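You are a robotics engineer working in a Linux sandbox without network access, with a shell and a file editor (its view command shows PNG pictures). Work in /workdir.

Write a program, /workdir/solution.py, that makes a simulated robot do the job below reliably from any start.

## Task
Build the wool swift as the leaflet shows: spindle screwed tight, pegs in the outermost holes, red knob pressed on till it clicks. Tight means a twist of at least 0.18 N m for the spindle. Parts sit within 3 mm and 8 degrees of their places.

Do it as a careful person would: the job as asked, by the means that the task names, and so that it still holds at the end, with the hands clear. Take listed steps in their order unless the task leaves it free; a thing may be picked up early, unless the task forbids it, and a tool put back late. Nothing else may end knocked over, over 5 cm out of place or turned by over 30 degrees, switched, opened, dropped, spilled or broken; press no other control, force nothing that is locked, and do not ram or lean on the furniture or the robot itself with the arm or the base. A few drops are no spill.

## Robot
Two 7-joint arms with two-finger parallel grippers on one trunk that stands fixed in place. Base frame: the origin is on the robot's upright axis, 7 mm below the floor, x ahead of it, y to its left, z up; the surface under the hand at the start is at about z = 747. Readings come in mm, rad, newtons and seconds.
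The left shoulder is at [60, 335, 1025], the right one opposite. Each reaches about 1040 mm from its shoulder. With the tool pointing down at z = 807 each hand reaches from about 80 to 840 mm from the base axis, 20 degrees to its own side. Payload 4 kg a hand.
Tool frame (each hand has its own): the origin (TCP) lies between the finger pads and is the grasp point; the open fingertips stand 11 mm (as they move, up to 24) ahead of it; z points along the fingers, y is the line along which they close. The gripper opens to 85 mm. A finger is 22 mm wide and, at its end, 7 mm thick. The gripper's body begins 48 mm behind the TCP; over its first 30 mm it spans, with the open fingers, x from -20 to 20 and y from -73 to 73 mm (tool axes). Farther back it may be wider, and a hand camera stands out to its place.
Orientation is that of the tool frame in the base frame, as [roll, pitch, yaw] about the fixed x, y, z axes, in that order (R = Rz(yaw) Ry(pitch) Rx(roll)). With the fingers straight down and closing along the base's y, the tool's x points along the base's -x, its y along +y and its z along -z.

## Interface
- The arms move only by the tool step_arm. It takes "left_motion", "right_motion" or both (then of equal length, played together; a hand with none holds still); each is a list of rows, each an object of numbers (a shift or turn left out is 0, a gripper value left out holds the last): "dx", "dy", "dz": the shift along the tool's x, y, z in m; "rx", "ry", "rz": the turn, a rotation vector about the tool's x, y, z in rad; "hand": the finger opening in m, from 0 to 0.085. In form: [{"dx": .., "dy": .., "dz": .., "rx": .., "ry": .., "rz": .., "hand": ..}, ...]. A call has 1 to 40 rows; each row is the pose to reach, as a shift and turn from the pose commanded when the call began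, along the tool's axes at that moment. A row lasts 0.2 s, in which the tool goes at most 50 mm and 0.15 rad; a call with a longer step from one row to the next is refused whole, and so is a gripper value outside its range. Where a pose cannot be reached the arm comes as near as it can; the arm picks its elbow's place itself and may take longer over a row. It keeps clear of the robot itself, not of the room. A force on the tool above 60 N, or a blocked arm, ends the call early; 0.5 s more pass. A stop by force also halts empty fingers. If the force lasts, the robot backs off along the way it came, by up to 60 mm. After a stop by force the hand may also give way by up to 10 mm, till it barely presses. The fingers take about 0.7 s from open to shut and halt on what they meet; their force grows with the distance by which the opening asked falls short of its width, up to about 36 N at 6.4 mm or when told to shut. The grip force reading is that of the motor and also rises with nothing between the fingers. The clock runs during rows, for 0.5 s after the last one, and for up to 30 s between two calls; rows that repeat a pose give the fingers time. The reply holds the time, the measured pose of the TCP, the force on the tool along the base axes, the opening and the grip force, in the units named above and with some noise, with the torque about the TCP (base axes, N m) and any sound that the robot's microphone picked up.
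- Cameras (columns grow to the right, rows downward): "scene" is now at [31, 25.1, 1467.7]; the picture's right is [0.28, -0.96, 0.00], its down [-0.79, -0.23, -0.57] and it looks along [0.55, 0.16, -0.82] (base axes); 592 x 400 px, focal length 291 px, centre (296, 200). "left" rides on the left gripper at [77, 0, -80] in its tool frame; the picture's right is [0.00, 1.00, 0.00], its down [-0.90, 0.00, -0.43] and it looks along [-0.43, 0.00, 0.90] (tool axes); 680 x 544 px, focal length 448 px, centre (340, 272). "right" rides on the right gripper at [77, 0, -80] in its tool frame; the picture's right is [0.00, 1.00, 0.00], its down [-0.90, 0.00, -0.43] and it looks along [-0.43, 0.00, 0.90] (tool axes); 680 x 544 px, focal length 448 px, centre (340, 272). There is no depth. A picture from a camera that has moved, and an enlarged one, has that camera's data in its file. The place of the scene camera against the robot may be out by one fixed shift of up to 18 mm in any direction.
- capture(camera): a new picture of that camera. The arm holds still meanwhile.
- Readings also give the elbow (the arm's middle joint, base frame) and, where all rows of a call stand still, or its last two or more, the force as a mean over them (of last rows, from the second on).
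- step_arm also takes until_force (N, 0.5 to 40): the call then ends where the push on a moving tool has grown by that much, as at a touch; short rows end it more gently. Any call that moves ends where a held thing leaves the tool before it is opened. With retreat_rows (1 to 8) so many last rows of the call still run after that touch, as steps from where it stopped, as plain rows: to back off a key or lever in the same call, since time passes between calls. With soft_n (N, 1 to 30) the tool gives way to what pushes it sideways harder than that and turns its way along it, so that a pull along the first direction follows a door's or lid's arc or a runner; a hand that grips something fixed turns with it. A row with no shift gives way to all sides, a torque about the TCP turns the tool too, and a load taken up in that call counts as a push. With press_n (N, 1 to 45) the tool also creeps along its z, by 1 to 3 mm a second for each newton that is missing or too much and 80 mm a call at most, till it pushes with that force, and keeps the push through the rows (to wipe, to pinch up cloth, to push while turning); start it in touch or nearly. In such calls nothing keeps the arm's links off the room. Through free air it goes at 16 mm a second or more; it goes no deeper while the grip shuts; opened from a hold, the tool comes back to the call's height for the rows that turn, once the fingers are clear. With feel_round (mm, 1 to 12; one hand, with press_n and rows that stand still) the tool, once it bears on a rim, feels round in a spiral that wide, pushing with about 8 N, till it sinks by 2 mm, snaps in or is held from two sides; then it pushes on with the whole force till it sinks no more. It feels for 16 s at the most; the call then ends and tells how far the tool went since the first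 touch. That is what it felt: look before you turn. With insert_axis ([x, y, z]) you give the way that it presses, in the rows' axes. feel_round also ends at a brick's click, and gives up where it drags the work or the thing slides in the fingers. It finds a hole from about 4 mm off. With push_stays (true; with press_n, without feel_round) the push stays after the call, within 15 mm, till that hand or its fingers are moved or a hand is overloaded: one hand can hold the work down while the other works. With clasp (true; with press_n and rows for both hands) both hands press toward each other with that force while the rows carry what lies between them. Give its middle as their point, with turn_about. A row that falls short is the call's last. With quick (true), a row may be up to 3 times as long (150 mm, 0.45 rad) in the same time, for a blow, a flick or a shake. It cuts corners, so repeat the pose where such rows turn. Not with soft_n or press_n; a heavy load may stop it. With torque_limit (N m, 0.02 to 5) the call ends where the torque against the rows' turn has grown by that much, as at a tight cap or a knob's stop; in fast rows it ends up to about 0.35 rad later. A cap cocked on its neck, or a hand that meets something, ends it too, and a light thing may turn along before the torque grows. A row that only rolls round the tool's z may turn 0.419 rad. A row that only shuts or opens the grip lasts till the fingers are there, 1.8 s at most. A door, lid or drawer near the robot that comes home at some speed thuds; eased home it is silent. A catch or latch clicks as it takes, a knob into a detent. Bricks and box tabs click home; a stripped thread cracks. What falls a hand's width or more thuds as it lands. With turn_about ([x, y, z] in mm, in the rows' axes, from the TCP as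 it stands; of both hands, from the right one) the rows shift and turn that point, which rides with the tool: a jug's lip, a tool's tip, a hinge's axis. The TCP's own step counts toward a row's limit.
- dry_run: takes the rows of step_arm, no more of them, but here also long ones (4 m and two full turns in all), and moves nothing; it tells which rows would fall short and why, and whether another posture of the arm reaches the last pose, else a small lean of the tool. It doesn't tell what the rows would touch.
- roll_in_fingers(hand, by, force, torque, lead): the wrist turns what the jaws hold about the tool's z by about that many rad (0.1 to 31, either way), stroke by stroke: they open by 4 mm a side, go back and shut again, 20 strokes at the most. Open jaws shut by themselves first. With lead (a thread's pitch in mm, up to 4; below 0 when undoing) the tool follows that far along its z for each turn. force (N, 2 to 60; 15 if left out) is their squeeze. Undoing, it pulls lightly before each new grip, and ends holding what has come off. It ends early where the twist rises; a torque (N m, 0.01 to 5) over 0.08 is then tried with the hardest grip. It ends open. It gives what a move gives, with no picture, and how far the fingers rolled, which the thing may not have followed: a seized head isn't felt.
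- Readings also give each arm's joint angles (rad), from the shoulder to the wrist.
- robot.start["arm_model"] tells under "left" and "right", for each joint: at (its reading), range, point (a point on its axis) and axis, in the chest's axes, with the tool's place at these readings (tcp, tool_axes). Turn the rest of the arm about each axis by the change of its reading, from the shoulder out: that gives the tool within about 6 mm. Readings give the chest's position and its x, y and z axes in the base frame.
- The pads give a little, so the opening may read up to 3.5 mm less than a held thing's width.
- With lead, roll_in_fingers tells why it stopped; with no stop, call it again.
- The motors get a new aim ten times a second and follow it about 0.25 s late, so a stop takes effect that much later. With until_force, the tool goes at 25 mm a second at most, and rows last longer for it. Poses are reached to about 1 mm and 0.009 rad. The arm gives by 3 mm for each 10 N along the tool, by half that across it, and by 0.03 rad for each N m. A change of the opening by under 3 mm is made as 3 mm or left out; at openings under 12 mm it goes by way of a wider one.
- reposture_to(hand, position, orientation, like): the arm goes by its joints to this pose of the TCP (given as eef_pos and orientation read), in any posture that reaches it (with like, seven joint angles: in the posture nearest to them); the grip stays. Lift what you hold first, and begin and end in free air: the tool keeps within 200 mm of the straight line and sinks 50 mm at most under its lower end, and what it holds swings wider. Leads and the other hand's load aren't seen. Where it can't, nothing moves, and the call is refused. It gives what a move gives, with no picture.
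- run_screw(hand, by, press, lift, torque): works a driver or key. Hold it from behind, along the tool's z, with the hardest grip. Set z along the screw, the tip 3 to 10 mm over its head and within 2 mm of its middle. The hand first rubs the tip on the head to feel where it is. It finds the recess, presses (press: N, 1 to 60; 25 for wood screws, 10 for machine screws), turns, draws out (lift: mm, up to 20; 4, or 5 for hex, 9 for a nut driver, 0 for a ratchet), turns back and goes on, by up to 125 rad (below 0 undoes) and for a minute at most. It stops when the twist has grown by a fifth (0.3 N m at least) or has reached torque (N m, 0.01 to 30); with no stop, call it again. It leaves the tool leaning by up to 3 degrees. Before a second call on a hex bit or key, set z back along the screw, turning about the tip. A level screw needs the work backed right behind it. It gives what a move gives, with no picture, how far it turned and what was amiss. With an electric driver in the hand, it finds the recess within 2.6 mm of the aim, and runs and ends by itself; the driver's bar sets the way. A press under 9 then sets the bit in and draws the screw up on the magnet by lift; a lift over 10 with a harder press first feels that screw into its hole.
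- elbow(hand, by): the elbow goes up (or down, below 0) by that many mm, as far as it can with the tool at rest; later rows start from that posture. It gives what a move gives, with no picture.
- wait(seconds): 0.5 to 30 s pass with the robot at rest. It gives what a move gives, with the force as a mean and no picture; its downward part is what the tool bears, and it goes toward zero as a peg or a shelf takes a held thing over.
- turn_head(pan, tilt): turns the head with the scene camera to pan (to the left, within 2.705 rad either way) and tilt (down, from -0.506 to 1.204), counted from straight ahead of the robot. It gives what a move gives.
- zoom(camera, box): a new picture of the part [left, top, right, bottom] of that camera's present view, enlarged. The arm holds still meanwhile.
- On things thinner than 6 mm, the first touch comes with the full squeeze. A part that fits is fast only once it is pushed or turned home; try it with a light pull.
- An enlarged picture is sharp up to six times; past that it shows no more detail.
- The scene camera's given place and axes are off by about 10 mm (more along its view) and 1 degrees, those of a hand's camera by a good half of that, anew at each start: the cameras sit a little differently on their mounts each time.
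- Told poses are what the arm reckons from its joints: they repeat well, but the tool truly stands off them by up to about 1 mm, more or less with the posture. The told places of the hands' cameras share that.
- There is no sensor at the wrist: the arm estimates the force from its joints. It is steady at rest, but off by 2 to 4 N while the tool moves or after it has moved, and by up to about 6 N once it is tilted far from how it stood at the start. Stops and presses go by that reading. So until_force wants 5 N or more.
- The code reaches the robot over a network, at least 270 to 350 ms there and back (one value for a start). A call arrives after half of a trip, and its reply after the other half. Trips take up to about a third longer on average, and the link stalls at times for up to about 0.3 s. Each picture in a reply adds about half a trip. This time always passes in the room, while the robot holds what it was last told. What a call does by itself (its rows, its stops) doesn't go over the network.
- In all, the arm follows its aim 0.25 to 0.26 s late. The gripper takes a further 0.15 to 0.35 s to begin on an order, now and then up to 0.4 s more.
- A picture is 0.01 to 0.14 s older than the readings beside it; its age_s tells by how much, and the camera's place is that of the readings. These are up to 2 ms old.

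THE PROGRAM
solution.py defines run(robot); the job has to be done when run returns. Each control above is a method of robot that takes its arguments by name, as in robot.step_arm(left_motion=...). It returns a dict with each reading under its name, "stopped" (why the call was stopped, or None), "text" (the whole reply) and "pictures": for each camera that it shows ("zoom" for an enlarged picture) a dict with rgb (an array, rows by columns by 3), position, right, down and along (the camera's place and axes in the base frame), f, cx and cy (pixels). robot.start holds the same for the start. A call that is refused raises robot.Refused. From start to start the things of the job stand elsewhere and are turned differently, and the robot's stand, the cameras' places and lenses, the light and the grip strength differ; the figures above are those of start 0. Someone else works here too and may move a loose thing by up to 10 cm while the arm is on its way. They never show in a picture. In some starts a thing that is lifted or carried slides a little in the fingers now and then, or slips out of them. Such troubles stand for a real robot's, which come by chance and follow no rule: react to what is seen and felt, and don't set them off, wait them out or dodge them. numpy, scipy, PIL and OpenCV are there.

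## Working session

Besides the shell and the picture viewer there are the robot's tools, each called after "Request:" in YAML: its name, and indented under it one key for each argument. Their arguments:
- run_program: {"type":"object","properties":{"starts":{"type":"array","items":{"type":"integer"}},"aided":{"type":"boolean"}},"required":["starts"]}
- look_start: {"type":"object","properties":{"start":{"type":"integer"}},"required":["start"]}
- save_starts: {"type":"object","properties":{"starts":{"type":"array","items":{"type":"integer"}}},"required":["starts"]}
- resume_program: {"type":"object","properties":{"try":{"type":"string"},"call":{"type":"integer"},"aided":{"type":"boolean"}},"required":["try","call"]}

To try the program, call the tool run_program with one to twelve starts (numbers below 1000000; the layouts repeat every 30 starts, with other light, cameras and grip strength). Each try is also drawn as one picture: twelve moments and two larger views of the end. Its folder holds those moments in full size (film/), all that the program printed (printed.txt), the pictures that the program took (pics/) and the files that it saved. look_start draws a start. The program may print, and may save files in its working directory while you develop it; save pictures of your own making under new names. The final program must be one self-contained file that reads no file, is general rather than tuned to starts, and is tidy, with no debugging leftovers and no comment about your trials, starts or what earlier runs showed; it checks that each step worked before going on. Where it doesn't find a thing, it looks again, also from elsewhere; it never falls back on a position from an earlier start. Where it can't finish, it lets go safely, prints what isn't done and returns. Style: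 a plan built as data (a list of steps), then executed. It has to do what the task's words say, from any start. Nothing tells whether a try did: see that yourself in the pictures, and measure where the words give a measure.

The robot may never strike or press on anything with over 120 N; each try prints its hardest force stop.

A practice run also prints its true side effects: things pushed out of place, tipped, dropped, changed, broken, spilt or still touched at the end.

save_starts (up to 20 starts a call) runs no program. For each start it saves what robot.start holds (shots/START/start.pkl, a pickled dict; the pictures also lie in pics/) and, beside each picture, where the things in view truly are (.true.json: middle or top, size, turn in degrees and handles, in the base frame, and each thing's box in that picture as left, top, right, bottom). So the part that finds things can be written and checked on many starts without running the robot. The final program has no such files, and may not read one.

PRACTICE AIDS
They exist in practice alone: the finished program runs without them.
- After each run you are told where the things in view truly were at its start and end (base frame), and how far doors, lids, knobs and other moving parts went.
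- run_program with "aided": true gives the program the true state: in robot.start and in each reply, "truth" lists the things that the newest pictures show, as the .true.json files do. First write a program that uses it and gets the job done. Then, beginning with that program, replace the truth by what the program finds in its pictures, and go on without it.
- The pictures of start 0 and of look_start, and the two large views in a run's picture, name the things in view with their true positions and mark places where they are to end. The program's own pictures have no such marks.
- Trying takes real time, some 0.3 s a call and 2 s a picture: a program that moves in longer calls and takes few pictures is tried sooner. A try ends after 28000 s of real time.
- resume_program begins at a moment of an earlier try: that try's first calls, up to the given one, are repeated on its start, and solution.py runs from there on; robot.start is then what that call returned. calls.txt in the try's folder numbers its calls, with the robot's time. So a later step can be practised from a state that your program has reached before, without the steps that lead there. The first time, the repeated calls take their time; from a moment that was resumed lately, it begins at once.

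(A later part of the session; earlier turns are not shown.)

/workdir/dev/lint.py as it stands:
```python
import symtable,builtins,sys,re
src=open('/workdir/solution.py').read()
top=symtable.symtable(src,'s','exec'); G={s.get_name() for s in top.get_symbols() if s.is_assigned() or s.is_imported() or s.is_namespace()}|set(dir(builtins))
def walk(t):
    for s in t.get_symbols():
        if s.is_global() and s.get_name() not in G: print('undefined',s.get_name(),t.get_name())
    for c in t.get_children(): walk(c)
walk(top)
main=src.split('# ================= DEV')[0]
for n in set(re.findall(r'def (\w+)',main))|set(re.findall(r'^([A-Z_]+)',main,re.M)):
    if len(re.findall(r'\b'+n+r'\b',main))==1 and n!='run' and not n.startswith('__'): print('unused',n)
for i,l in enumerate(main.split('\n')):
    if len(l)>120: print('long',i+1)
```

Request:
run_program:
  starts: [99,97,98,100,101,102]
  aided: true

```text
start 99: the program ran to its end; ended at 1226 s after 408 calls; force stops 0; side effects: none; picture: runs/050_start99/film.png
truly, at the start (base frame, mm): swift base middle [562.0, -221.0, 757.0], turned 3.0 degrees; cross foot middle [625.0, 106.0, 757.0], turned -123.0 degrees; thick washer middle [576.0, -380.0, 773.0], turned -175.0 degrees; swift arm middle [699.0, 310.0, 756.0], turned -4.0 degrees; swift arm middle [722.0, 401.0, 756.0], turned -10.0 degrees; skein peg middle [491.0, -322.0, 810.0], turned -175.0 degrees; skein peg middle [541.0, -318.0, 810.0], turned -175.0 degrees; skein peg middle [591.0, -314.0, 810.0], turned -175.0 degrees; skein peg middle [640.0, -310.0, 810.0], turned -175.0 degrees; spindle middle [690.0, -107.0, 767.0], turned 154.0 degrees; red knob middle [643.0, -375.0, 779.0], turned -85.0 degrees; drilled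 block middle [569.0, -351.0, 761.0], turned -85.0 degrees
truly, at the end (base frame, mm): swift base middle [501.0, -46.0, 757.0], turned -45.0 degrees; cross foot middle [501.0, -46.0, 757.0], turned -136.0 degrees; thick washer middle [568.0, -333.0, 773.0], turned -147.0 degrees; swift arm middle [699.0, 310.0, 756.0], turned -4.0 degrees; swift arm middle [722.0, 401.0, 756.0], turned -10.0 degrees; skein peg middle [491.0, -322.0, 810.0], turned -175.0 degrees; skein peg middle [541.0, -318.0, 810.0], turned -175.0 degrees; skein peg middle [591.0, -313.0, 810.0], turned -178.0 degrees; skein peg middle [640.0, -310.0, 810.0], turned -175.0 degrees; spindle middle [501.0, -46.0, 798.0], turned 160.0 degrees; red knob middle [643.0, -375.0, 779.0], turned -85.0 degrees; drilled block middle [569.0, -351.0, 761.0], turned -85.0 degrees
lay the base where there is room: the right fingers did not close on the part
put the washer on: injected slip
put the washer on: there is no way to get at the washer
put the washer on: there is no way to get at the washer
put the washer on: there is no way to get at the washer
put the washer on: there is no way to get at the washer
put the washer on: there is no way to get at the washer
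put the washer on: there is no way to get at the washer
put the washer on: there is no way to get at the washer
Not done: put the washer on; stand clear

start 97: the program ran to its end; ended at 739 s after 258 calls; force stops 0; side effects: none; picture: runs/050_start97/film.png
truly, at the start (base frame, mm): swift base middle [516.0, 101.0, 751.0], turned -46.0 degrees; cross foot middle [408.0, 258.0, 751.0], turned 175.0 degrees; thick washer middle [525.0, -275.0, 766.0], turned -167.0 degrees; swift arm middle [452.0, 393.0, 750.0], turned -176.0 degrees; swift arm middle [544.0, 506.0, 750.0], turned 3.0 degrees; skein peg middle [432.0, -230.0, 804.0], turned -167.0 degrees; skein peg middle [481.0, -219.0, 804.0], turned -167.0 degrees; skein peg middle [530.0, -208.0, 804.0], turned -167.0 degrees; skein peg middle [579.0, -197.0, 804.0], turned -167.0 degrees; spindle middle [297.0, -357.0, 760.0], turned 44.0 degrees; red knob middle [590.0, -261.0, 773.0], turned -77.0 degrees; drilled block middle [513.0, -247.0, 755.0], turned -77.0 degrees; leaflet middle [787.0, 150.0, 874.0], turned -86.0 degrees; wool ball middle [820.0, -311.0, 772.0], turned -178.0 degrees; wool ball middle [784.0, -412.0, 772.0], turned -128.0 degrees
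truly, at the end (base frame, mm): swift base middle [440.0, 59.0, 751.0], turned -17.0 degrees; cross foot middle [440.0, 59.0, 751.0], turned -105.0 degrees; thick washer middle [440.0, 60.0, 804.0], turned -112.0 degrees; swift arm middle [452.0, 393.0, 750.0], turned -176.0 degrees; swift arm middle [544.0, 506.0, 750.0], turned 3.0 degrees; skein peg middle [432.0, -230.0, 804.0], turned -167.0 degrees; skein peg middle [481.0, -219.0, 804.0], turned -167.0 degrees; skein peg middle [530.0, -208.0, 804.0], turned -167.0 degrees; skein peg middle [579.0, -197.0, 804.0], turned -167.0 degrees; spindle middle [440.0, 59.0, 791.0], turned -28.0 degrees; red knob middle [590.0, -261.0, 773.0], turned -77.0 degrees; drilled block middle [513.0, -247.0, 755.0], turned -77.0 degrees; wool ball middle [784.0, -412.0, 772.0], turned -128.0 degrees
put the washer on: injected slip
The swift is built.

start 98: the program ran to its end; ended at 1142 s after 380 calls; force stops 0; side effects: none; picture: runs/050_start98/film.png
truly, at the start (base frame, mm): swift base middle [485.0, -110.0, 754.0], turned 7.0 degrees; cross foot middle [438.0, 86.0, 754.0], turned 42.0 degrees; thick washer middle [523.0, -386.0, 770.0], turned -172.0 degrees; swift arm middle [628.0, 272.0, 753.0], turned 6.0 degrees; swift arm middle [548.0, 378.0, 753.0], turned -8.0 degrees; skein peg middle [434.0, -333.0, 807.0], turned -172.0 degrees; skein peg middle [484.0, -326.0, 807.0], turned -172.0 degrees; skein peg middle [533.0, -318.0, 807.0], turned -172.0 degrees; skein peg middle [583.0, -311.0, 807.0], turned -172.0 degrees; spindle middle [273.0, -163.0, 764.0], turned 130.0 degrees; red knob middle [589.0, -376.0, 776.0], turned -82.0 degrees; drilled block middle [514.0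, -357.0, 758.0], turned -82.0 degrees; wool ball middle [744.0, -551.0, 775.0], turned -133.0 degrees; wool ball middle [790.0, -453.0, 775.0], turned 177.0 degrees
truly, at the end (base frame, mm): swift base middle [456.0, -14.0, 754.0], turned 45.0 degrees; cross foot middle [456.0, -13.0, 754.0], turned -45.0 degrees; thick washer middle [457.0, -14.0, 808.0], turned 137.0 degrees; swift arm middle [628.0, 272.0, 753.0], turned 6.0 degrees; swift arm middle [548.0, 378.0, 753.0], turned -8.0 degrees; skein peg middle [436.0, -332.0, 807.0], turned -171.0 degrees; skein peg middle [485.0, -325.0, 807.0], turned -171.0 degrees; skein peg middle [534.0, -317.0, 807.0], turned -174.0 degrees; skein peg middle [584.0, -310.0, 807.0], turned -171.0 degrees; spindle middle [456.0, -14.0, 795.0], turned 166.0 degrees; red knob middle [591.0, -375.0, 776.0], turned -81.0 degrees; drilled block middle [515.0, -356.0, 758.0], turned -81.0 degrees; wool ball middle [744.0, -551.0, 775.0], turned -133.0 degrees; wool ball middle [790.0, -453.0, 775.0], turned 177.0 degrees
put the washer on: injected slip
put the washer on: there is no way to get at the washer
put the washer on: there is no way to get at the washer
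put the washer on: there is no way to get at the washer
put the washer on: there is no way to get at the washer
put the washer on: there is no way to get at the washer
put the washer on: there is no way to get at the washer
The swift is built.

start 100: the program ran to its end; ended at 677 s after 234 calls; force stops 0; side effects: none; picture: runs/050_start100/film.png
truly, at the start (base frame, mm): swift base middle [565.0, 125.0, 744.0], turned -142.0 degrees; cross foot middle [534.0, 296.0, 744.0], turned 29.0 degrees; thick washer middle [449.0, -172.0, 760.0], turned -155.0 degrees; swift arm middle [461.0, 425.0, 743.0], turned 12.0 degrees; swift arm middle [481.0, 536.0, 743.0], turned 15.0 degrees; skein peg middle [349.0, -147.0, 797.0], turned -155.0 degrees; skein peg middle [394.0, -126.0, 797.0], turned -155.0 degrees; skein peg middle [439.0, -104.0, 797.0], turned -155.0 degrees; skein peg middle [484.0, -83.0, 797.0], turned -155.0 degrees; spindle middle [641.0, -46.0, 754.0], turned -78.0 degrees; red knob middle [510.0, -143.0, 766.0], turned -65.0 degrees; drilled block middle [432.0, -147.0, 748.0], turned -65.0 degrees; leaflet middle [825.0, 154.0, 868.0], turned -81.0 degrees
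truly, at the end (base frame, mm): swift base middle [377.0, 181.0, 744.0], turned -45.0 degrees; cross foot middle [377.0, 182.0, 744.0], turned 44.0 degrees; thick washer middle [377.0, 182.0, 798.0], turned 96.0 degrees; swift arm middle [461.0, 425.0, 743.0], turned 12.0 degrees; swift arm middle [481.0, 536.0, 743.0], turned 15.0 degrees; skein peg middle [349.0, -147.0, 797.0], turned -155.0 degrees; skein peg middle [395.0, -126.0, 797.0], turned -153.0 degrees; skein peg middle [439.0, -104.0, 797.0], turned -148.0 degrees; skein peg middle [485.0, -83.0, 797.0], turned -155.0 degrees; spindle middle [377.0, 181.0, 785.0], turned 158.0 degrees; red knob middle [510.0, -143.0, 766.0], turned -65.0 degrees
put the washer on: injected slip
The swift is built.

start 101: the program ran to its end; ended at 862 s after 309 calls; force stops 0; side effects: none; picture: runs/050_start101/film.png
truly, at the start (base frame, mm): swift base middle [569.0, 11.0, 758.0], turned 158.0 degrees; cross foot middle [565.0, 136.0, 758.0], turned -177.0 degrees; thick washer middle [655.0, -320.0, 774.0], turned -175.0 degrees; swift arm middle [629.0, 290.0, 757.0], turned -2.0 degrees; swift arm middle [703.0, 367.0, 757.0], turned 0.0 degrees; skein peg middle [570.0, -262.0, 811.0], turned -175.0 degrees; skein peg middle [620.0, -258.0, 811.0], turned -175.0 degrees; skein peg middle [670.0, -254.0, 811.0], turned -175.0 degrees; skein peg middle [720.0, -250.0, 811.0], turned -175.0 degrees; spindle middle [454.0, -393.0, 768.0], turned -163.0 degrees; red knob middle [722.0, -315.0, 780.0], turned -85.0 degrees; drilled block middle [648.0, -291.0, 762.0], turned -85.0 degrees; wool ball middle [851.0, -538.0, 779.0], turned -132.0 degrees
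truly, at the end (base frame, mm): swift base middle [471.0, 16.0, 759.0], turned 163.0 degrees; cross foot middle [471.0, 16.0, 758.0], turned 75.0 degrees; thick washer middle [471.0, 16.0, 812.0], turned 103.0 degrees; swift arm middle [629.0, 290.0, 757.0], turned -2.0 degrees; swift arm middle [703.0, 367.0, 757.0], turned 0.0 degrees; skein peg middle [570.0, -262.0, 811.0], turned -175.0 degrees; skein peg middle [620.0, -258.0, 811.0], turned -175.0 degrees; skein peg middle [670.0, -254.0, 811.0], turned -175.0 degrees; skein peg middle [720.0, -250.0, 811.0], turned -175.0 degrees; spindle middle [471.0, 16.0, 799.0], turned 159.0 degrees; red knob middle [722.0, -315.0, 780.0], turned -85.0 degrees; drilled block middle [648.0, -291.0, 762.0], turned -85.0 degrees
put the washer on: injected slip
put the washer on: the washer is not where it was
The swift is built.

start 102: the program ran to its end; ended at 971 s after 363 calls; force stops 0; side effects: none; picture: runs/050_start102/film.png
truly, at the start (base frame, mm): swift base middle [482.0, 136.0, 743.0], turned -97.0 degrees; cross foot middle [497.0, 321.0, 743.0], turned -4.0 degrees; thick washer middle [499.0, -231.0, 759.0], turned -171.0 degrees; swift arm middle [526.0, 397.0, 742.0], turned -1.0 degrees; swift arm middle [532.0, 476.0, 742.0], turned 3.0 degrees; skein peg middle [410.0, -180.0, 796.0], turned -171.0 degrees; skein peg middle [459.0, -172.0, 796.0], turned -171.0 degrees; skein peg middle [508.0, -164.0, 796.0], turned -171.0 degrees; skein peg middle [558.0, -156.0, 796.0], turned -171.0 degrees; spindle middle [355.0, -13.0, 753.0], turned 21.0 degrees; red knob middle [565.0, -221.0, 765.0], turned -81.0 degrees; leaflet middle [728.0, 50.0, 867.0], turned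 -91.0 degrees; drilled block middle [489.0, -203.0, 747.0], turned -81.0 degrees
truly, at the end (base frame, mm): swift base middle [381.0, 165.0, 743.0], turned -46.0 degrees; cross foot middle [381.0, 165.0, 743.0], turned 45.0 degrees; thick washer middle [381.0, 165.0, 797.0], turned -73.0 degrees; swift arm middle [526.0, 397.0, 742.0], turned -1.0 degrees; swift arm middle [532.0, 476.0, 742.0], turned 3.0 degrees; skein peg middle [410.0, -180.0, 796.0], turned -171.0 degrees; skein peg middle [459.0, -172.0, 796.0], turned -171.0 degrees; skein peg middle [508.0, -164.0, 796.0], turned -171.0 degrees; skein peg middle [558.0, -156.0, 796.0], turned -171.0 degrees; spindle middle [381.0, 165.0, 784.0], turned 47.0 degrees; red knob middle [565.0, -221.0, 765.0], turned -81.0 degrees; drilled block middle [489.0, -203.0, 747.0], turned -81.0 degrees; wool ball middle [810.0, -441.0, 764.0], turned -130.0 degrees
lay the base where there is room: the right fingers did not close on the part
put the washer on: injected slip
put the washer on: the right fingers did not close on the part
The swift is built.
```

```bash
cd /workdir && cat src/*.py > solution.py && python -c "import solution" && python dev/lint.py; wc -l solution.py; md5sum solution.py; cp solution.py tmp/final1.py
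```

```text
1842 solution.py
f40b2d594f42e03ed50112b7d279da84  solution.py
```

Request:
run_program:
  starts: [110,111,112,113,114,115,116,117,118,119,120,121]

```text
start 110: the program ran to its end; ended at 1281 s after 516 calls; force stops 0; side effects: none; picture: runs/051_start110/film.png
truly, at the start (base frame, mm): swift base middle [319.0, 9.0, 745.0], turned 102.0 degrees; cross foot middle [510.0, 191.0, 745.0], turned 0.0 degrees; thick washer middle [372.0, -359.0, 761.0], turned 154.0 degrees; swift arm middle [576.0, 255.0, 744.0], turned -3.0 degrees; swift arm middle [493.0, 370.0, 744.0], turned -2.0 degrees; skein peg middle [328.0, -266.0, 798.0], turned 154.0 degrees; skein peg middle [373.0, -288.0, 798.0], turned 154.0 degrees; skein peg middle [418.0, -309.0, 798.0], turned 154.0 degrees; skein peg middle [463.0, -331.0, 798.0], turned 154.0 degrees; spindle middle [456.0, -177.0, 755.0], turned -4.0 degrees; red knob middle [432.0, -388.0, 767.0], turned -116.0 degrees; wool ball middle [736.0, -597.0, 766.0], turned -134.0 degrees; wool ball middle [783.0, -500.0, 766.0], turned 176.0 degrees; drilled block middle [380.0, -330.0, 749.0], turned -116.0 degrees; leaflet middle [798.0, -124.0, 869.0], turned -90.0 degrees
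truly, at the end (base frame, mm): swift base middle [436.0, 46.0, 745.0], turned -17.0 degrees; cross foot middle [436.0, 46.0, 745.0], turned -106.0 degrees; thick washer middle [436.0, 46.0, 799.0], turned -50.0 degrees; swift arm middle [436.0, 46.0, 811.0], turned 117.0 degrees; swift arm middle [436.0, 46.0, 811.0], turned 28.0 degrees; skein peg middle [621.0, 145.0, 861.0], turned -92.0 degrees; skein peg middle [340.0, 232.0, 861.0], turned -3.0 degrees; skein peg middle [251.0, -53.0, 861.0], turned 88.0 degrees; skein peg middle [532.0, -141.0, 861.0], turned 162.0 degrees; spindle middle [436.0, 46.0, 786.0], turned 162.0 degrees; red knob middle [436.0, 46.0, 832.0], turned 26.0 degrees; drilled block middle [380.0, -330.0, 749.0], turned -116.0 degrees; wool ball middle [736.0, -597.0, 766.0], turned -134.0 degrees; wool ball middle [783.0, -500.0, 766.0], turned 176.0 degrees
put the lower arm on: the left hand was stopped: stopped in row 4 (left hand): the held thing left the tool; the commanded pose is now the measured one
The swift is built.

start 111: the program ran to its end; ended at 1163 s after 442 calls; force stops 0; side effects: none; picture: runs/051_start111/film.png
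truly, at the start (base frame, mm): swift base middle [438.0, -80.0, 749.0], turned -123.0 degrees; cross foot middle [436.0, 100.0, 749.0], turned -10.0 degrees; thick washer middle [402.0, -437.0, 764.0], turned -151.0 degrees; swift arm middle [590.0, 168.0, 748.0], turned -11.0 degrees; swift arm middle [616.0, 265.0, 748.0], turned 2.0 degrees; skein peg middle [301.0, -418.0, 802.0], turned -151.0 degrees; skein peg middle [344.0, -394.0, 802.0], turned -151.0 degrees; skein peg middle [388.0, -370.0, 802.0], turned -151.0 degrees; skein peg middle [432.0, -346.0, 802.0], turned -151.0 degrees; spindle middle [377.0, -249.0, 758.0], turned 97.0 degrees; red knob middle [461.0, -405.0, 771.0], turned -61.0 degrees; drilled block middle [383.0, -413.0, 753.0], turned -61.0 degrees; leaflet middle [833.0, -246.0, 872.0], turned -96.0 degrees
truly, at the end (base frame, mm): swift base middle [489.0, -31.0, 749.0], turned -17.0 degrees; cross foot middle [488.0, -31.0, 749.0], turned 75.0 degrees; thick washer middle [489.0, -31.0, 802.0], turned -77.0 degrees; swift arm middle [489.0, -31.0, 815.0], turned 30.0 degrees; swift arm middle [489.0, -31.0, 815.0], turned -61.0 degrees; skein peg middle [672.0, 73.0, 865.0], turned -105.0 degrees; skein peg middle [388.0, 153.0, 865.0], turned -17.0 degrees; skein peg middle [306.0, -134.0, 865.0], turned 75.0 degrees; skein peg middle [589.0, -215.0, 865.0], turned -147.0 degrees; spindle middle [489.0, -31.0, 789.0], turned 32.0 degrees; red knob middle [489.0, -31.0, 835.0], turned 13.0 degrees; drilled block middle [383.0, -413.0, 753.0], turned -61.0 degrees; wool ball middle [745.0, -688.0, 770.0], turned -137.0 degrees; wool ball middle [797.0, -593.0, 770.0], turned 173.0 degrees
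The swift is built.

start 112: the program ran to its end; ended at 731 s after 308 calls; force stops 0; side effects: none; picture: runs/051_start112/film.png
truly, at the start (base frame, mm): swift base middle [548.0, 17.0, 756.0], turned -67.0 degrees; cross foot middle [498.0, 250.0, 756.0], turned 10.0 degrees; thick washer middle [472.0, -306.0, 772.0], turned 156.0 degrees; swift arm middle [571.0, 340.0, 755.0], turned 2.0 degrees; swift arm middle [556.0, 448.0, 755.0], turned 4.0 degrees; skein peg middle [425.0, -214.0, 809.0], turned 156.0 degrees; skein peg middle [471.0, -234.0, 809.0], turned 156.0 degrees; skein peg middle [517.0, -255.0, 809.0], turned 156.0 degrees; skein peg middle [562.0, -275.0, 809.0], turned 156.0 degrees; spindle middle [701.0, -109.0, 766.0], turned -156.0 degrees; red knob middle [533.0, -333.0, 778.0], turned -114.0 degrees; drilled block middle [479.0, -276.0, 760.0], turned -114.0 degrees; wool ball middle [888.0, -462.0, 777.0], turned -127.0 degrees
truly, at the end (base frame, mm): swift base middle [594.0, -75.0, 762.0], turned -64.0 degrees; cross foot middle [498.0, 250.0, 756.0], turned 10.0 degrees; thick washer middle [472.0, -306.0, 772.0], turned 156.0 degrees; swift arm middle [571.0, 340.0, 755.0], turned 2.0 degrees; swift arm middle [556.0, 448.0, 755.0], turned 4.0 degrees; skein peg middle [425.0, -214.0, 809.0], turned 156.0 degrees; skein peg middle [471.0, -234.0, 809.0], turned 156.0 degrees; skein peg middle [517.0, -255.0, 809.0], turned 156.0 degrees; skein peg middle [562.0, -275.0, 809.0], turned 156.0 degrees; spindle middle [701.0, -109.0, 766.0], turned -156.0 degrees; red knob middle [533.0, -333.0, 778.0], turned -114.0 degrees; drilled block middle [479.0, -276.0, 760.0], turned -114.0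 degrees
lay the base where there is room: the left fingers did not close on the part
lay the base where there is room: the base is not where it was
lay the base where there is room: the base is not where it was
lay the base where there is room: the base is not where it was
lay the base where there is room: the base is not where it was
lay the base where there is room: the base is not where it was
lay the base where there is room: the base is not where it was
lay the base where there is room: the base is not where it was
Not done: lay the base where there is room; cross the foot over the base; screw the spindle in tight; put the washer on; put the lower arm on; cross the upper arm over it; press the knob on till it clicks; push peg 1 into an outermost hole; push peg 2 into an outermost hole; push peg 3 into an outermost hole; push peg 4 into an outermost hole; press the knob on again if it has popped off; stand clear

start 113: the program ran to its end; ended at 1259 s after 490 calls; force stops 0; side effects: none; picture: runs/051_start113/film.png
truly, at the start (base frame, mm): swift base middle [548.0, 8.0, 752.0], turned 88.0 degrees; cross foot middle [563.0, 203.0, 752.0], turned 9.0 degrees; thick washer middle [510.0, -384.0, 768.0], turned 174.0 degrees; swift arm middle [545.0, 311.0, 751.0], turned 0.0 degrees; swift arm middle [481.0, 390.0, 751.0], turned 0.0 degrees; skein peg middle [437.0, -311.0, 805.0], turned 174.0 degrees; skein peg middle [487.0, -317.0, 805.0], turned 174.0 degrees; skein peg middle [537.0, -322.0, 805.0], turned 174.0 degrees; skein peg middle [587.0, -327.0, 805.0], turned 174.0 degrees; spindle middle [404.0, -193.0, 762.0], turned 5.0 degrees; red knob middle [577.0, -391.0, 774.0], turned -96.0 degrees; drilled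 block middle [508.0, -354.0, 756.0], turned -96.0 degrees; leaflet middle [806.0, -63.0, 876.0], turned -101.0 degrees; wool ball middle [864.0, -480.0, 773.0], turned -125.0 degrees; wool ball middle [896.0, -377.0, 773.0], turned -175.0 degrees
truly, at the end (base frame, mm): swift base middle [454.0, 45.0, 752.0], turned 148.0 degrees; cross foot middle [454.0, 45.0, 752.0], turned -121.0 degrees; thick washer middle [454.0, 45.0, 805.0], turned -65.0 degrees; swift arm middle [454.0, 45.0, 818.0], turned 14.0 degrees; swift arm middle [455.0, 45.0, 818.0], turned 104.0 degrees; skein peg middle [658.0, 95.0, 868.0], turned -91.0 degrees; skein peg middle [405.0, 249.0, 868.0], turned -1.0 degrees; skein peg middle [250.0, -5.0, 868.0], turned 89.0 degrees; skein peg middle [503.0, -158.0, 868.0], turned -166.0 degrees; spindle middle [454.0, 45.0, 793.0], turned 162.0 degrees; red knob middle [454.0, 45.0, 838.0], turned 29.0 degrees; drilled block middle [508.0, -354.0, 756.0], turned -96.0 degrees
The swift is built.

start 114: the program ran to its end; ended at 1146 s after 455 calls; force stops 0; side effects: none; picture: runs/051_start114/film.png
truly, at the start (base frame, mm): swift base middle [562.0, 56.0, 752.0], turned 80.0 degrees; cross foot middle [574.0, 259.0, 752.0], turned -15.0 degrees; thick washer middle [592.0, -269.0, 768.0], turned 169.0 degrees; swift arm middle [574.0, 350.0, 751.0], turned -6.0 degrees; swift arm middle [645.0, 454.0, 751.0], turned 1.0 degrees; skein peg middle [526.0, -189.0, 805.0], turned 169.0 degrees; skein peg middle [575.0, -199.0, 805.0], turned 169.0 degrees; skein peg middle [624.0, -209.0, 805.0], turned 169.0 degrees; skein peg middle [673.0, -219.0, 805.0], turned 169.0 degrees; spindle middle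 [372.0, -139.0, 762.0], turned 160.0 degrees; red knob middle [658.0, -282.0, 774.0], turned -101.0 degrees; drilled block middle [593.0, -238.0, 756.0], turned -101.0 degrees; leaflet middle [867.0, 72.0, 876.0], turned -90.0 degrees
truly, at the end (base frame, mm): swift base middle [458.0, 94.0, 753.0], turned 149.0 degrees; cross foot middle [458.0, 94.0, 752.0], turned -120.0 degrees; thick washer middle [458.0, 93.0, 806.0], turned -59.0 degrees; swift arm middle [458.0, 94.0, 818.0], turned -167.0 degrees; swift arm middle [458.0, 94.0, 818.0], turned -76.0 degrees; skein peg middle [254.0, 46.0, 868.0], turned 117.0 degrees; skein peg middle [408.0, 297.0, 868.0], turned 14.0 degrees; skein peg middle [662.0, 142.0, 868.0], turned -77.0 degrees; skein peg middle [508.0, -110.0, 868.0], turned 179.0 degrees; spindle middle [458.0, 94.0, 793.0], turned 126.0 degrees; red knob middle [458.0, 94.0, 839.0], turned 13.0 degrees; drilled block middle [592.0, -239.0, 756.0], turned -101.0 degrees; wool ball middle [806.0, -488.0, 773.0], turned -134.0 degrees
The swift is built.

start 115: the program ran to its end; ended at 1218 s after 475 calls; force stops 0; side effects: none; picture: runs/051_start115/film.png
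truly, at the start (base frame, mm): swift base middle [531.0, 4.0, 742.0], turned -22.0 degrees; cross foot middle [533.0, 134.0, 742.0], turned -166.0 degrees; thick washer middle [558.0, -318.0, 758.0], turned -179.0 degrees; swift arm middle [659.0, 265.0, 741.0], turned -1.0 degrees; swift arm middle [685.0, 340.0, 741.0], turned 3.0 degrees; skein peg middle [477.0, -255.0, 795.0], turned -179.0 degrees; skein peg middle [527.0, -253.0, 795.0], turned -179.0 degrees; skein peg middle [577.0, -252.0, 795.0], turned -179.0 degrees; skein peg middle [626.0, -251.0, 795.0], turned -179.0 degrees; spindle middle [506.0, -152.0, 752.0], turned 2.0 degrees; red knob middle [625.0, -316.0, 764.0], turned -89.0 degrees; drilled block middle [552.0, -288.0, 746.0], turned -89.0 degrees; leaflet middle [827.0, -15.0, 866.0], turned -82.0 degrees
truly, at the end (base frame, mm): swift base middle [455.0, 44.0, 742.0], turned -18.0 degrees; cross foot middle [455.0, 44.0, 742.0], turned 74.0 degrees; thick washer middle [455.0, 44.0, 796.0], turned -50.0 degrees; swift arm middle [455.0, 44.0, 808.0], turned 118.0 degrees; swift arm middle [456.0, 44.0, 808.0], turned 28.0 degrees; skein peg middle [641.0, 143.0, 858.0], turned -92.0 degrees; skein peg middle [358.0, 230.0, 858.0], turned -2.0 degrees; skein peg middle [270.0, -55.0, 858.0], turned 89.0 degrees; skein peg middle [553.0, -143.0, 858.0], turned -167.0 degrees; spindle middle [455.0, 44.0, 783.0], turned 128.0 degrees; red knob middle [455.0, 44.0, 829.0], turned 43.0 degrees; drilled block middle [552.0, -289.0, 746.0], turned -88.0 degrees
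The swift is built.

start 116: the program ran to its end; ended at 1187 s after 461 calls; force stops 0; side effects: none; picture: runs/051_start116/film.png
truly, at the start (base frame, mm): swift base middle [367.0, 86.0, 757.0], turned -8.0 degrees; cross foot middle [600.0, 257.0, 757.0], turned -79.0 degrees; thick washer middle [390.0, -193.0, 772.0], turned -155.0 degrees; swift arm middle [519.0, 616.0, 756.0], turned 2.0 degrees; swift arm middle [520.0, 490.0, 756.0], turned -6.0 degrees; skein peg middle [290.0, -168.0, 810.0], turned -155.0 degrees; skein peg middle [335.0, -147.0, 810.0], turned -155.0 degrees; skein peg middle [380.0, -125.0, 810.0], turned -155.0 degrees; skein peg middle [426.0, -104.0, 810.0], turned -155.0 degrees; spindle middle [553.0, -50.0, 766.0], turned -85.0 degrees; red knob middle [451.0, -164.0, 779.0], turned -65.0 degrees; drilled block middle [373.0, -168.0, 761.0], turned -65.0 degrees; leaflet middle [784.0, 53.0, 880.0], turned -93.0 degrees; wool ball middle [823.0, -277.0, 778.0], turned -176.0 degrees; wool ball middle [789.0, -379.0, 778.0], turned -126.0 degrees
truly, at the end (base frame, mm): swift base middle [397.0, 183.0, 757.0], turned -17.0 degrees; cross foot middle [397.0, 183.0, 757.0], turned -106.0 degrees; thick washer middle [398.0, 182.0, 810.0], turned -123.0 degrees; swift arm middle [397.0, 183.0, 823.0], turned -151.0 degrees; swift arm middle [398.0, 183.0, 823.0], turned 118.0 degrees; skein peg middle [582.0, 285.0, 873.0], turned 44.0 degrees; skein peg middle [298.0, 368.0, 873.0], turned 13.0 degrees; skein peg middle [214.0, 82.0, 873.0], turned 89.0 degrees; skein peg middle [497.0, -2.0, 873.0], turned -166.0 degrees; spindle middle [397.0, 183.0, 797.0], turned 32.0 degrees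; red knob middle [397.0, 183.0, 843.0], turned 28.0 degrees; wool ball middle [789.0, -379.0, 778.0], turned -126.0 degrees; drilled block middle [372.0, -168.0, 761.0], turned -65.0 degrees
The swift is built.

start 117: the program ran to its end; ended at 1181 s after 453 calls; force stops 0; side effects: none; picture: runs/051_start117/film.png
truly, at the start (base frame, mm): swift base middle [505.0, 19.0, 741.0], turned 155.0 degrees; cross foot middle [553.0, 161.0, 741.0], turned 1.0 degrees; thick washer middle [536.0, -205.0, 756.0], turned 137.0 degrees; swift arm middle [548.0, 337.0, 740.0], turned -9.0 degrees; swift arm middle [562.0, 453.0, 740.0], turned -12.0 degrees; skein peg middle [522.0, -102.0, 794.0], turned 137.0 degrees; skein peg middle [559.0, -137.0, 794.0], turned 137.0 degrees; skein peg middle [595.0, -171.0, 794.0], turned 137.0 degrees; skein peg middle [632.0, -205.0, 794.0], turned 137.0 degrees; spindle middle [490.0, -356.0, 750.0], turned 24.0 degrees; red knob middle [586.0, -250.0, 763.0], turned -133.0 degrees; drilled block middle [553.0, -179.0, 745.0], turned -133.0 degrees; leaflet middle [822.0, 28.0, 865.0], turned -90.0 degrees
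truly, at the end (base frame, mm): swift base middle [399.0, 149.0, 741.0], turned -136.0 degrees; cross foot middle [399.0, 149.0, 741.0], turned -45.0 degrees; thick washer middle [399.0, 149.0, 794.0], turned -76.0 degrees; swift arm middle [399.0, 149.0, 807.0], turned -2.0 degrees; swift arm middle [399.0, 149.0, 807.0], turned -92.0 degrees; skein peg middle [189.0, 155.0, 857.0], turned 104.0 degrees; skein peg middle [404.0, 359.0, 857.0], turned 13.0 degrees; skein peg middle [609.0, 142.0, 857.0], turned -77.0 degrees; skein peg middle [393.0, -61.0, 857.0], turned 134.0 degrees; spindle middle [399.0, 149.0, 781.0], turned 26.0 degrees; red knob middle [399.0, 149.0, 827.0], turned 13.0 degrees; wool ball middle [775.0, -504.0, 762.0], turned -134.0 degrees; drilled block middle [553.0, -179.0, 745.0], turned -133.0 degrees
The swift is built.

start 118: the program ran to its end; ended at 1326 s after 493 calls; force stops 0; side effects: none; picture: runs/051_start118/film.png
truly, at the start (base frame, mm): swift base middle [500.0, 30.0, 749.0], turned 116.0 degrees; cross foot middle [322.0, 38.0, 749.0], turned 66.0 degrees; thick washer middle [438.0, -341.0, 765.0], turned 175.0 degrees; swift arm middle [503.0, 253.0, 748.0], turned 180.0 degrees; swift arm middle [455.0, 348.0, 748.0], turned -4.0 degrees; skein peg middle [364.0, -269.0, 802.0], turned 175.0 degrees; skein peg middle [414.0, -274.0, 802.0], turned 175.0 degrees; skein peg middle [463.0, -278.0, 802.0], turned 175.0 degrees; skein peg middle [513.0, -283.0, 802.0], turned 175.0 degrees; spindle middle [420.0, -171.0, 759.0], turned -98.0 degrees; red knob middle [504.0, -347.0, 771.0], turned -95.0 degrees; drilled block middle [435.0, -311.0, 753.0], turned -95.0 degrees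; leaflet middle [790.0, -46.0, 873.0], turned -94.0 degrees
truly, at the end (base frame, mm): swift base middle [437.0, 46.0, 749.0], turned 74.0 degrees; cross foot middle [437.0, 46.0, 749.0], turned -16.0 degrees; thick washer middle [438.0, 46.0, 803.0], turned -48.0 degrees; swift arm middle [438.0, 46.0, 815.0], turned -60.0 degrees; swift arm middle [438.0, 46.0, 815.0], turned 31.0 degrees; skein peg middle [618.0, 153.0, 865.0], turned -89.0 degrees; skein peg middle [334.0, 229.0, 865.0], turned 0.0 degrees; skein peg middle [257.0, -61.0, 865.0], turned 91.0 degrees; skein peg middle [542.0, -136.0, 865.0], turned 180.0 degrees; spindle middle [437.0, 46.0, 790.0], turned 131.0 degrees; red knob middle [437.0, 46.0, 836.0], turned 14.0 degrees; drilled block middle [435.0, -311.0, 753.0], turned -95.0 degrees; wool ball middle [787.0, -585.0, 770.0], turned -129.0 degrees; wool ball middle [824.0, -484.0, 770.0], turned -179.0 degrees
The swift is built.

start 119: the program ran to its end; ended at 1379 s after 531 calls; force stops 0; side effects: none; picture: runs/051_start119/film.png
truly, at the start (base frame, mm): swift base middle [321.0, -149.0, 739.0], turned 64.0 degrees; cross foot middle [442.0, 2.0, 739.0], turned -93.0 degrees; thick washer middle [555.0, -286.0, 754.0], turned -152.0 degrees; swift arm middle [543.0, 222.0, 738.0], turned 179.0 degrees; swift arm middle [487.0, 327.0, 738.0], turned 1.0 degrees; skein peg middle [454.0, -266.0, 792.0], turned -152.0 degrees; skein peg middle [498.0, -243.0, 792.0], turned -152.0 degrees; skein peg middle [542.0, -220.0, 792.0], turned -152.0 degrees; skein peg middle [586.0, -196.0, 792.0], turned -152.0 degrees; spindle middle [448.0, -429.0, 749.0], turned 160.0 degrees; red knob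 middle [614.0, -255.0, 761.0], turned -62.0 degrees; drilled block middle [536.0, -262.0, 743.0], turned -62.0 degrees; leaflet middle [807.0, -102.0, 863.0], turned -89.0 degrees; wool ball middle [767.0, -503.0, 760.0], turned -130.0 degrees; wool ball middle [806.0, -402.0, 760.0], turned -180.0 degrees
truly, at the end (base frame, mm): swift base middle [418.0, 34.0, 739.0], turned 59.0 degrees; cross foot middle [418.0, 34.0, 739.0], turned -31.0 degrees; thick washer middle [418.0, 34.0, 792.0], turned -35.0 degrees; swift arm middle [418.0, 34.0, 805.0], turned -75.0 degrees; swift arm middle [418.0, 34.0, 805.0], turned 16.0 degrees; skein peg middle [619.0, 92.0, 855.0], turned -89.0 degrees; skein peg middle [364.0, 236.0, 855.0], turned 16.0 degrees; skein peg middle [217.0, -25.0, 855.0], turned 108.0 degrees; skein peg middle [473.0, -169.0, 855.0], turned -150.0 degrees; spindle middle [418.0, 34.0, 779.0], turned 17.0 degrees; red knob middle [418.0, 34.0, 825.0], turned 29.0 degrees; drilled block middle [536.0, -264.0, 743.0], turned -61.0 degrees; wool ball middle [767.0, -503.0, 760.0], turned -130.0 degrees; wool ball middle [806.0, -402.0, 760.0], turned -180.0 degrees
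The swift is built.

start 120: the program ran to its end; ended at 1486 s after 574 calls; force stops 0; side effects: none; picture: runs/051_start120/film.png
truly, at the start (base frame, mm): swift base middle [426.0, 121.0, 742.0], turned 22.0 degrees; cross foot middle [515.0, 279.0, 742.0], turned 9.0 degrees; thick washer middle [484.0, -199.0, 757.0], turned 151.0 degrees; swift arm middle [542.0, 575.0, 741.0], turned 4.0 degrees; swift arm middle [497.0, 512.0, 741.0], turned 5.0 degrees; skein peg middle [446.0, -104.0, 795.0], turned 151.0 degrees; skein peg middle [490.0, -128.0, 795.0], turned 151.0 degrees; skein peg middle [533.0, -152.0, 795.0], turned 151.0 degrees; skein peg middle [577.0, -177.0, 795.0], turned 151.0 degrees; spindle middle [591.0, 14.0, 751.0], turned 101.0 degrees; red knob middle [543.0, -232.0, 764.0], turned -119.0 degrees; drilled block middle [494.0, -171.0, 746.0], turned -119.0 degrees; leaflet middle [837.0, 26.0, 865.0], turned -87.0 degrees
truly, at the end (base frame, mm): swift base middle [442.0, 182.0, 742.0], turned 0.0 degrees; cross foot middle [442.0, 182.0, 742.0], turned -89.0 degrees; swift arm middle [442.0, 182.0, 808.0], turned -46.0 degrees; swift arm middle [442.0, 182.0, 808.0], turned -136.0 degrees; skein peg middle [296.0, 333.0, 858.0], turned 134.0 degrees; skein peg middle [591.0, 329.0, 858.0], turned 44.0 degrees; skein peg middle [588.0, 31.0, 858.0], turned -46.0 degrees; skein peg middle [294.0, 37.0, 858.0], turned 176.0 degrees; red knob middle [442.0, 182.0, 828.0], turned 15.0 degrees; drilled block middle [494.0, -172.0, 746.0], turned -119.0 degrees
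push peg 1 into an outermost hole: the peg 1 is not seen in its place
The swift is built.

start 121: the program ran to its end; ended at 1293 s after 505 calls; force stops 0; side effects: none; picture: runs/051_start121/film.png
truly, at the start (base frame, mm): swift base middle [574.0, -30.0, 758.0], turned 165.0 degrees; cross foot middle [679.0, 95.0, 758.0], turned 165.0 degrees; thick washer middle [540.0, -307.0, 773.0], turned 147.0 degrees; swift arm middle [810.0, 211.0, 757.0], turned 5.0 degrees; swift arm middle [673.0, 317.0, 757.0], turned 12.0 degrees; skein peg middle [508.0, -209.0, 811.0], turned 147.0 degrees; skein peg middle [550.0, -236.0, 811.0], turned 147.0 degrees; skein peg middle [592.0, -263.0, 811.0], turned 147.0 degrees; skein peg middle [634.0, -291.0, 811.0], turned 147.0 degrees; spindle middle [740.0, -361.0, 767.0], turned 85.0 degrees; red knob middle [596.0, -343.0, 780.0], turned -123.0 degrees; drilled block middle [552.0, -279.0, 762.0], turned -123.0 degrees
truly, at the end (base frame, mm): swift base middle [532.0, 75.0, 758.0], turned -167.0 degrees; cross foot middle [532.0, 75.0, 758.0], turned 105.0 degrees; thick washer middle [532.0, 75.0, 811.0], turned -63.0 degrees; swift arm middle [532.0, 75.0, 823.0], turned 59.0 degrees; swift arm middle [532.0, 75.0, 823.0], turned -31.0 degrees; skein peg middle [712.0, -32.0, 874.0], turned -91.0 degrees; skein peg middle [642.0, 254.0, 874.0], turned -2.0 degrees; skein peg middle [351.0, 182.0, 874.0], turned 89.0 degrees; skein peg middle [422.0, -104.0, 874.0], turned 163.0 degrees; spindle middle [532.0, 75.0, 798.0], turned 150.0 degrees; red knob middle [532.0, 75.0, 844.0], turned 13.0 degrees; drilled block middle [550.0, -280.0, 762.0], turned -123.0 degrees
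screw the spindle in tight: the spindle is not where it was
The swift is built.
```

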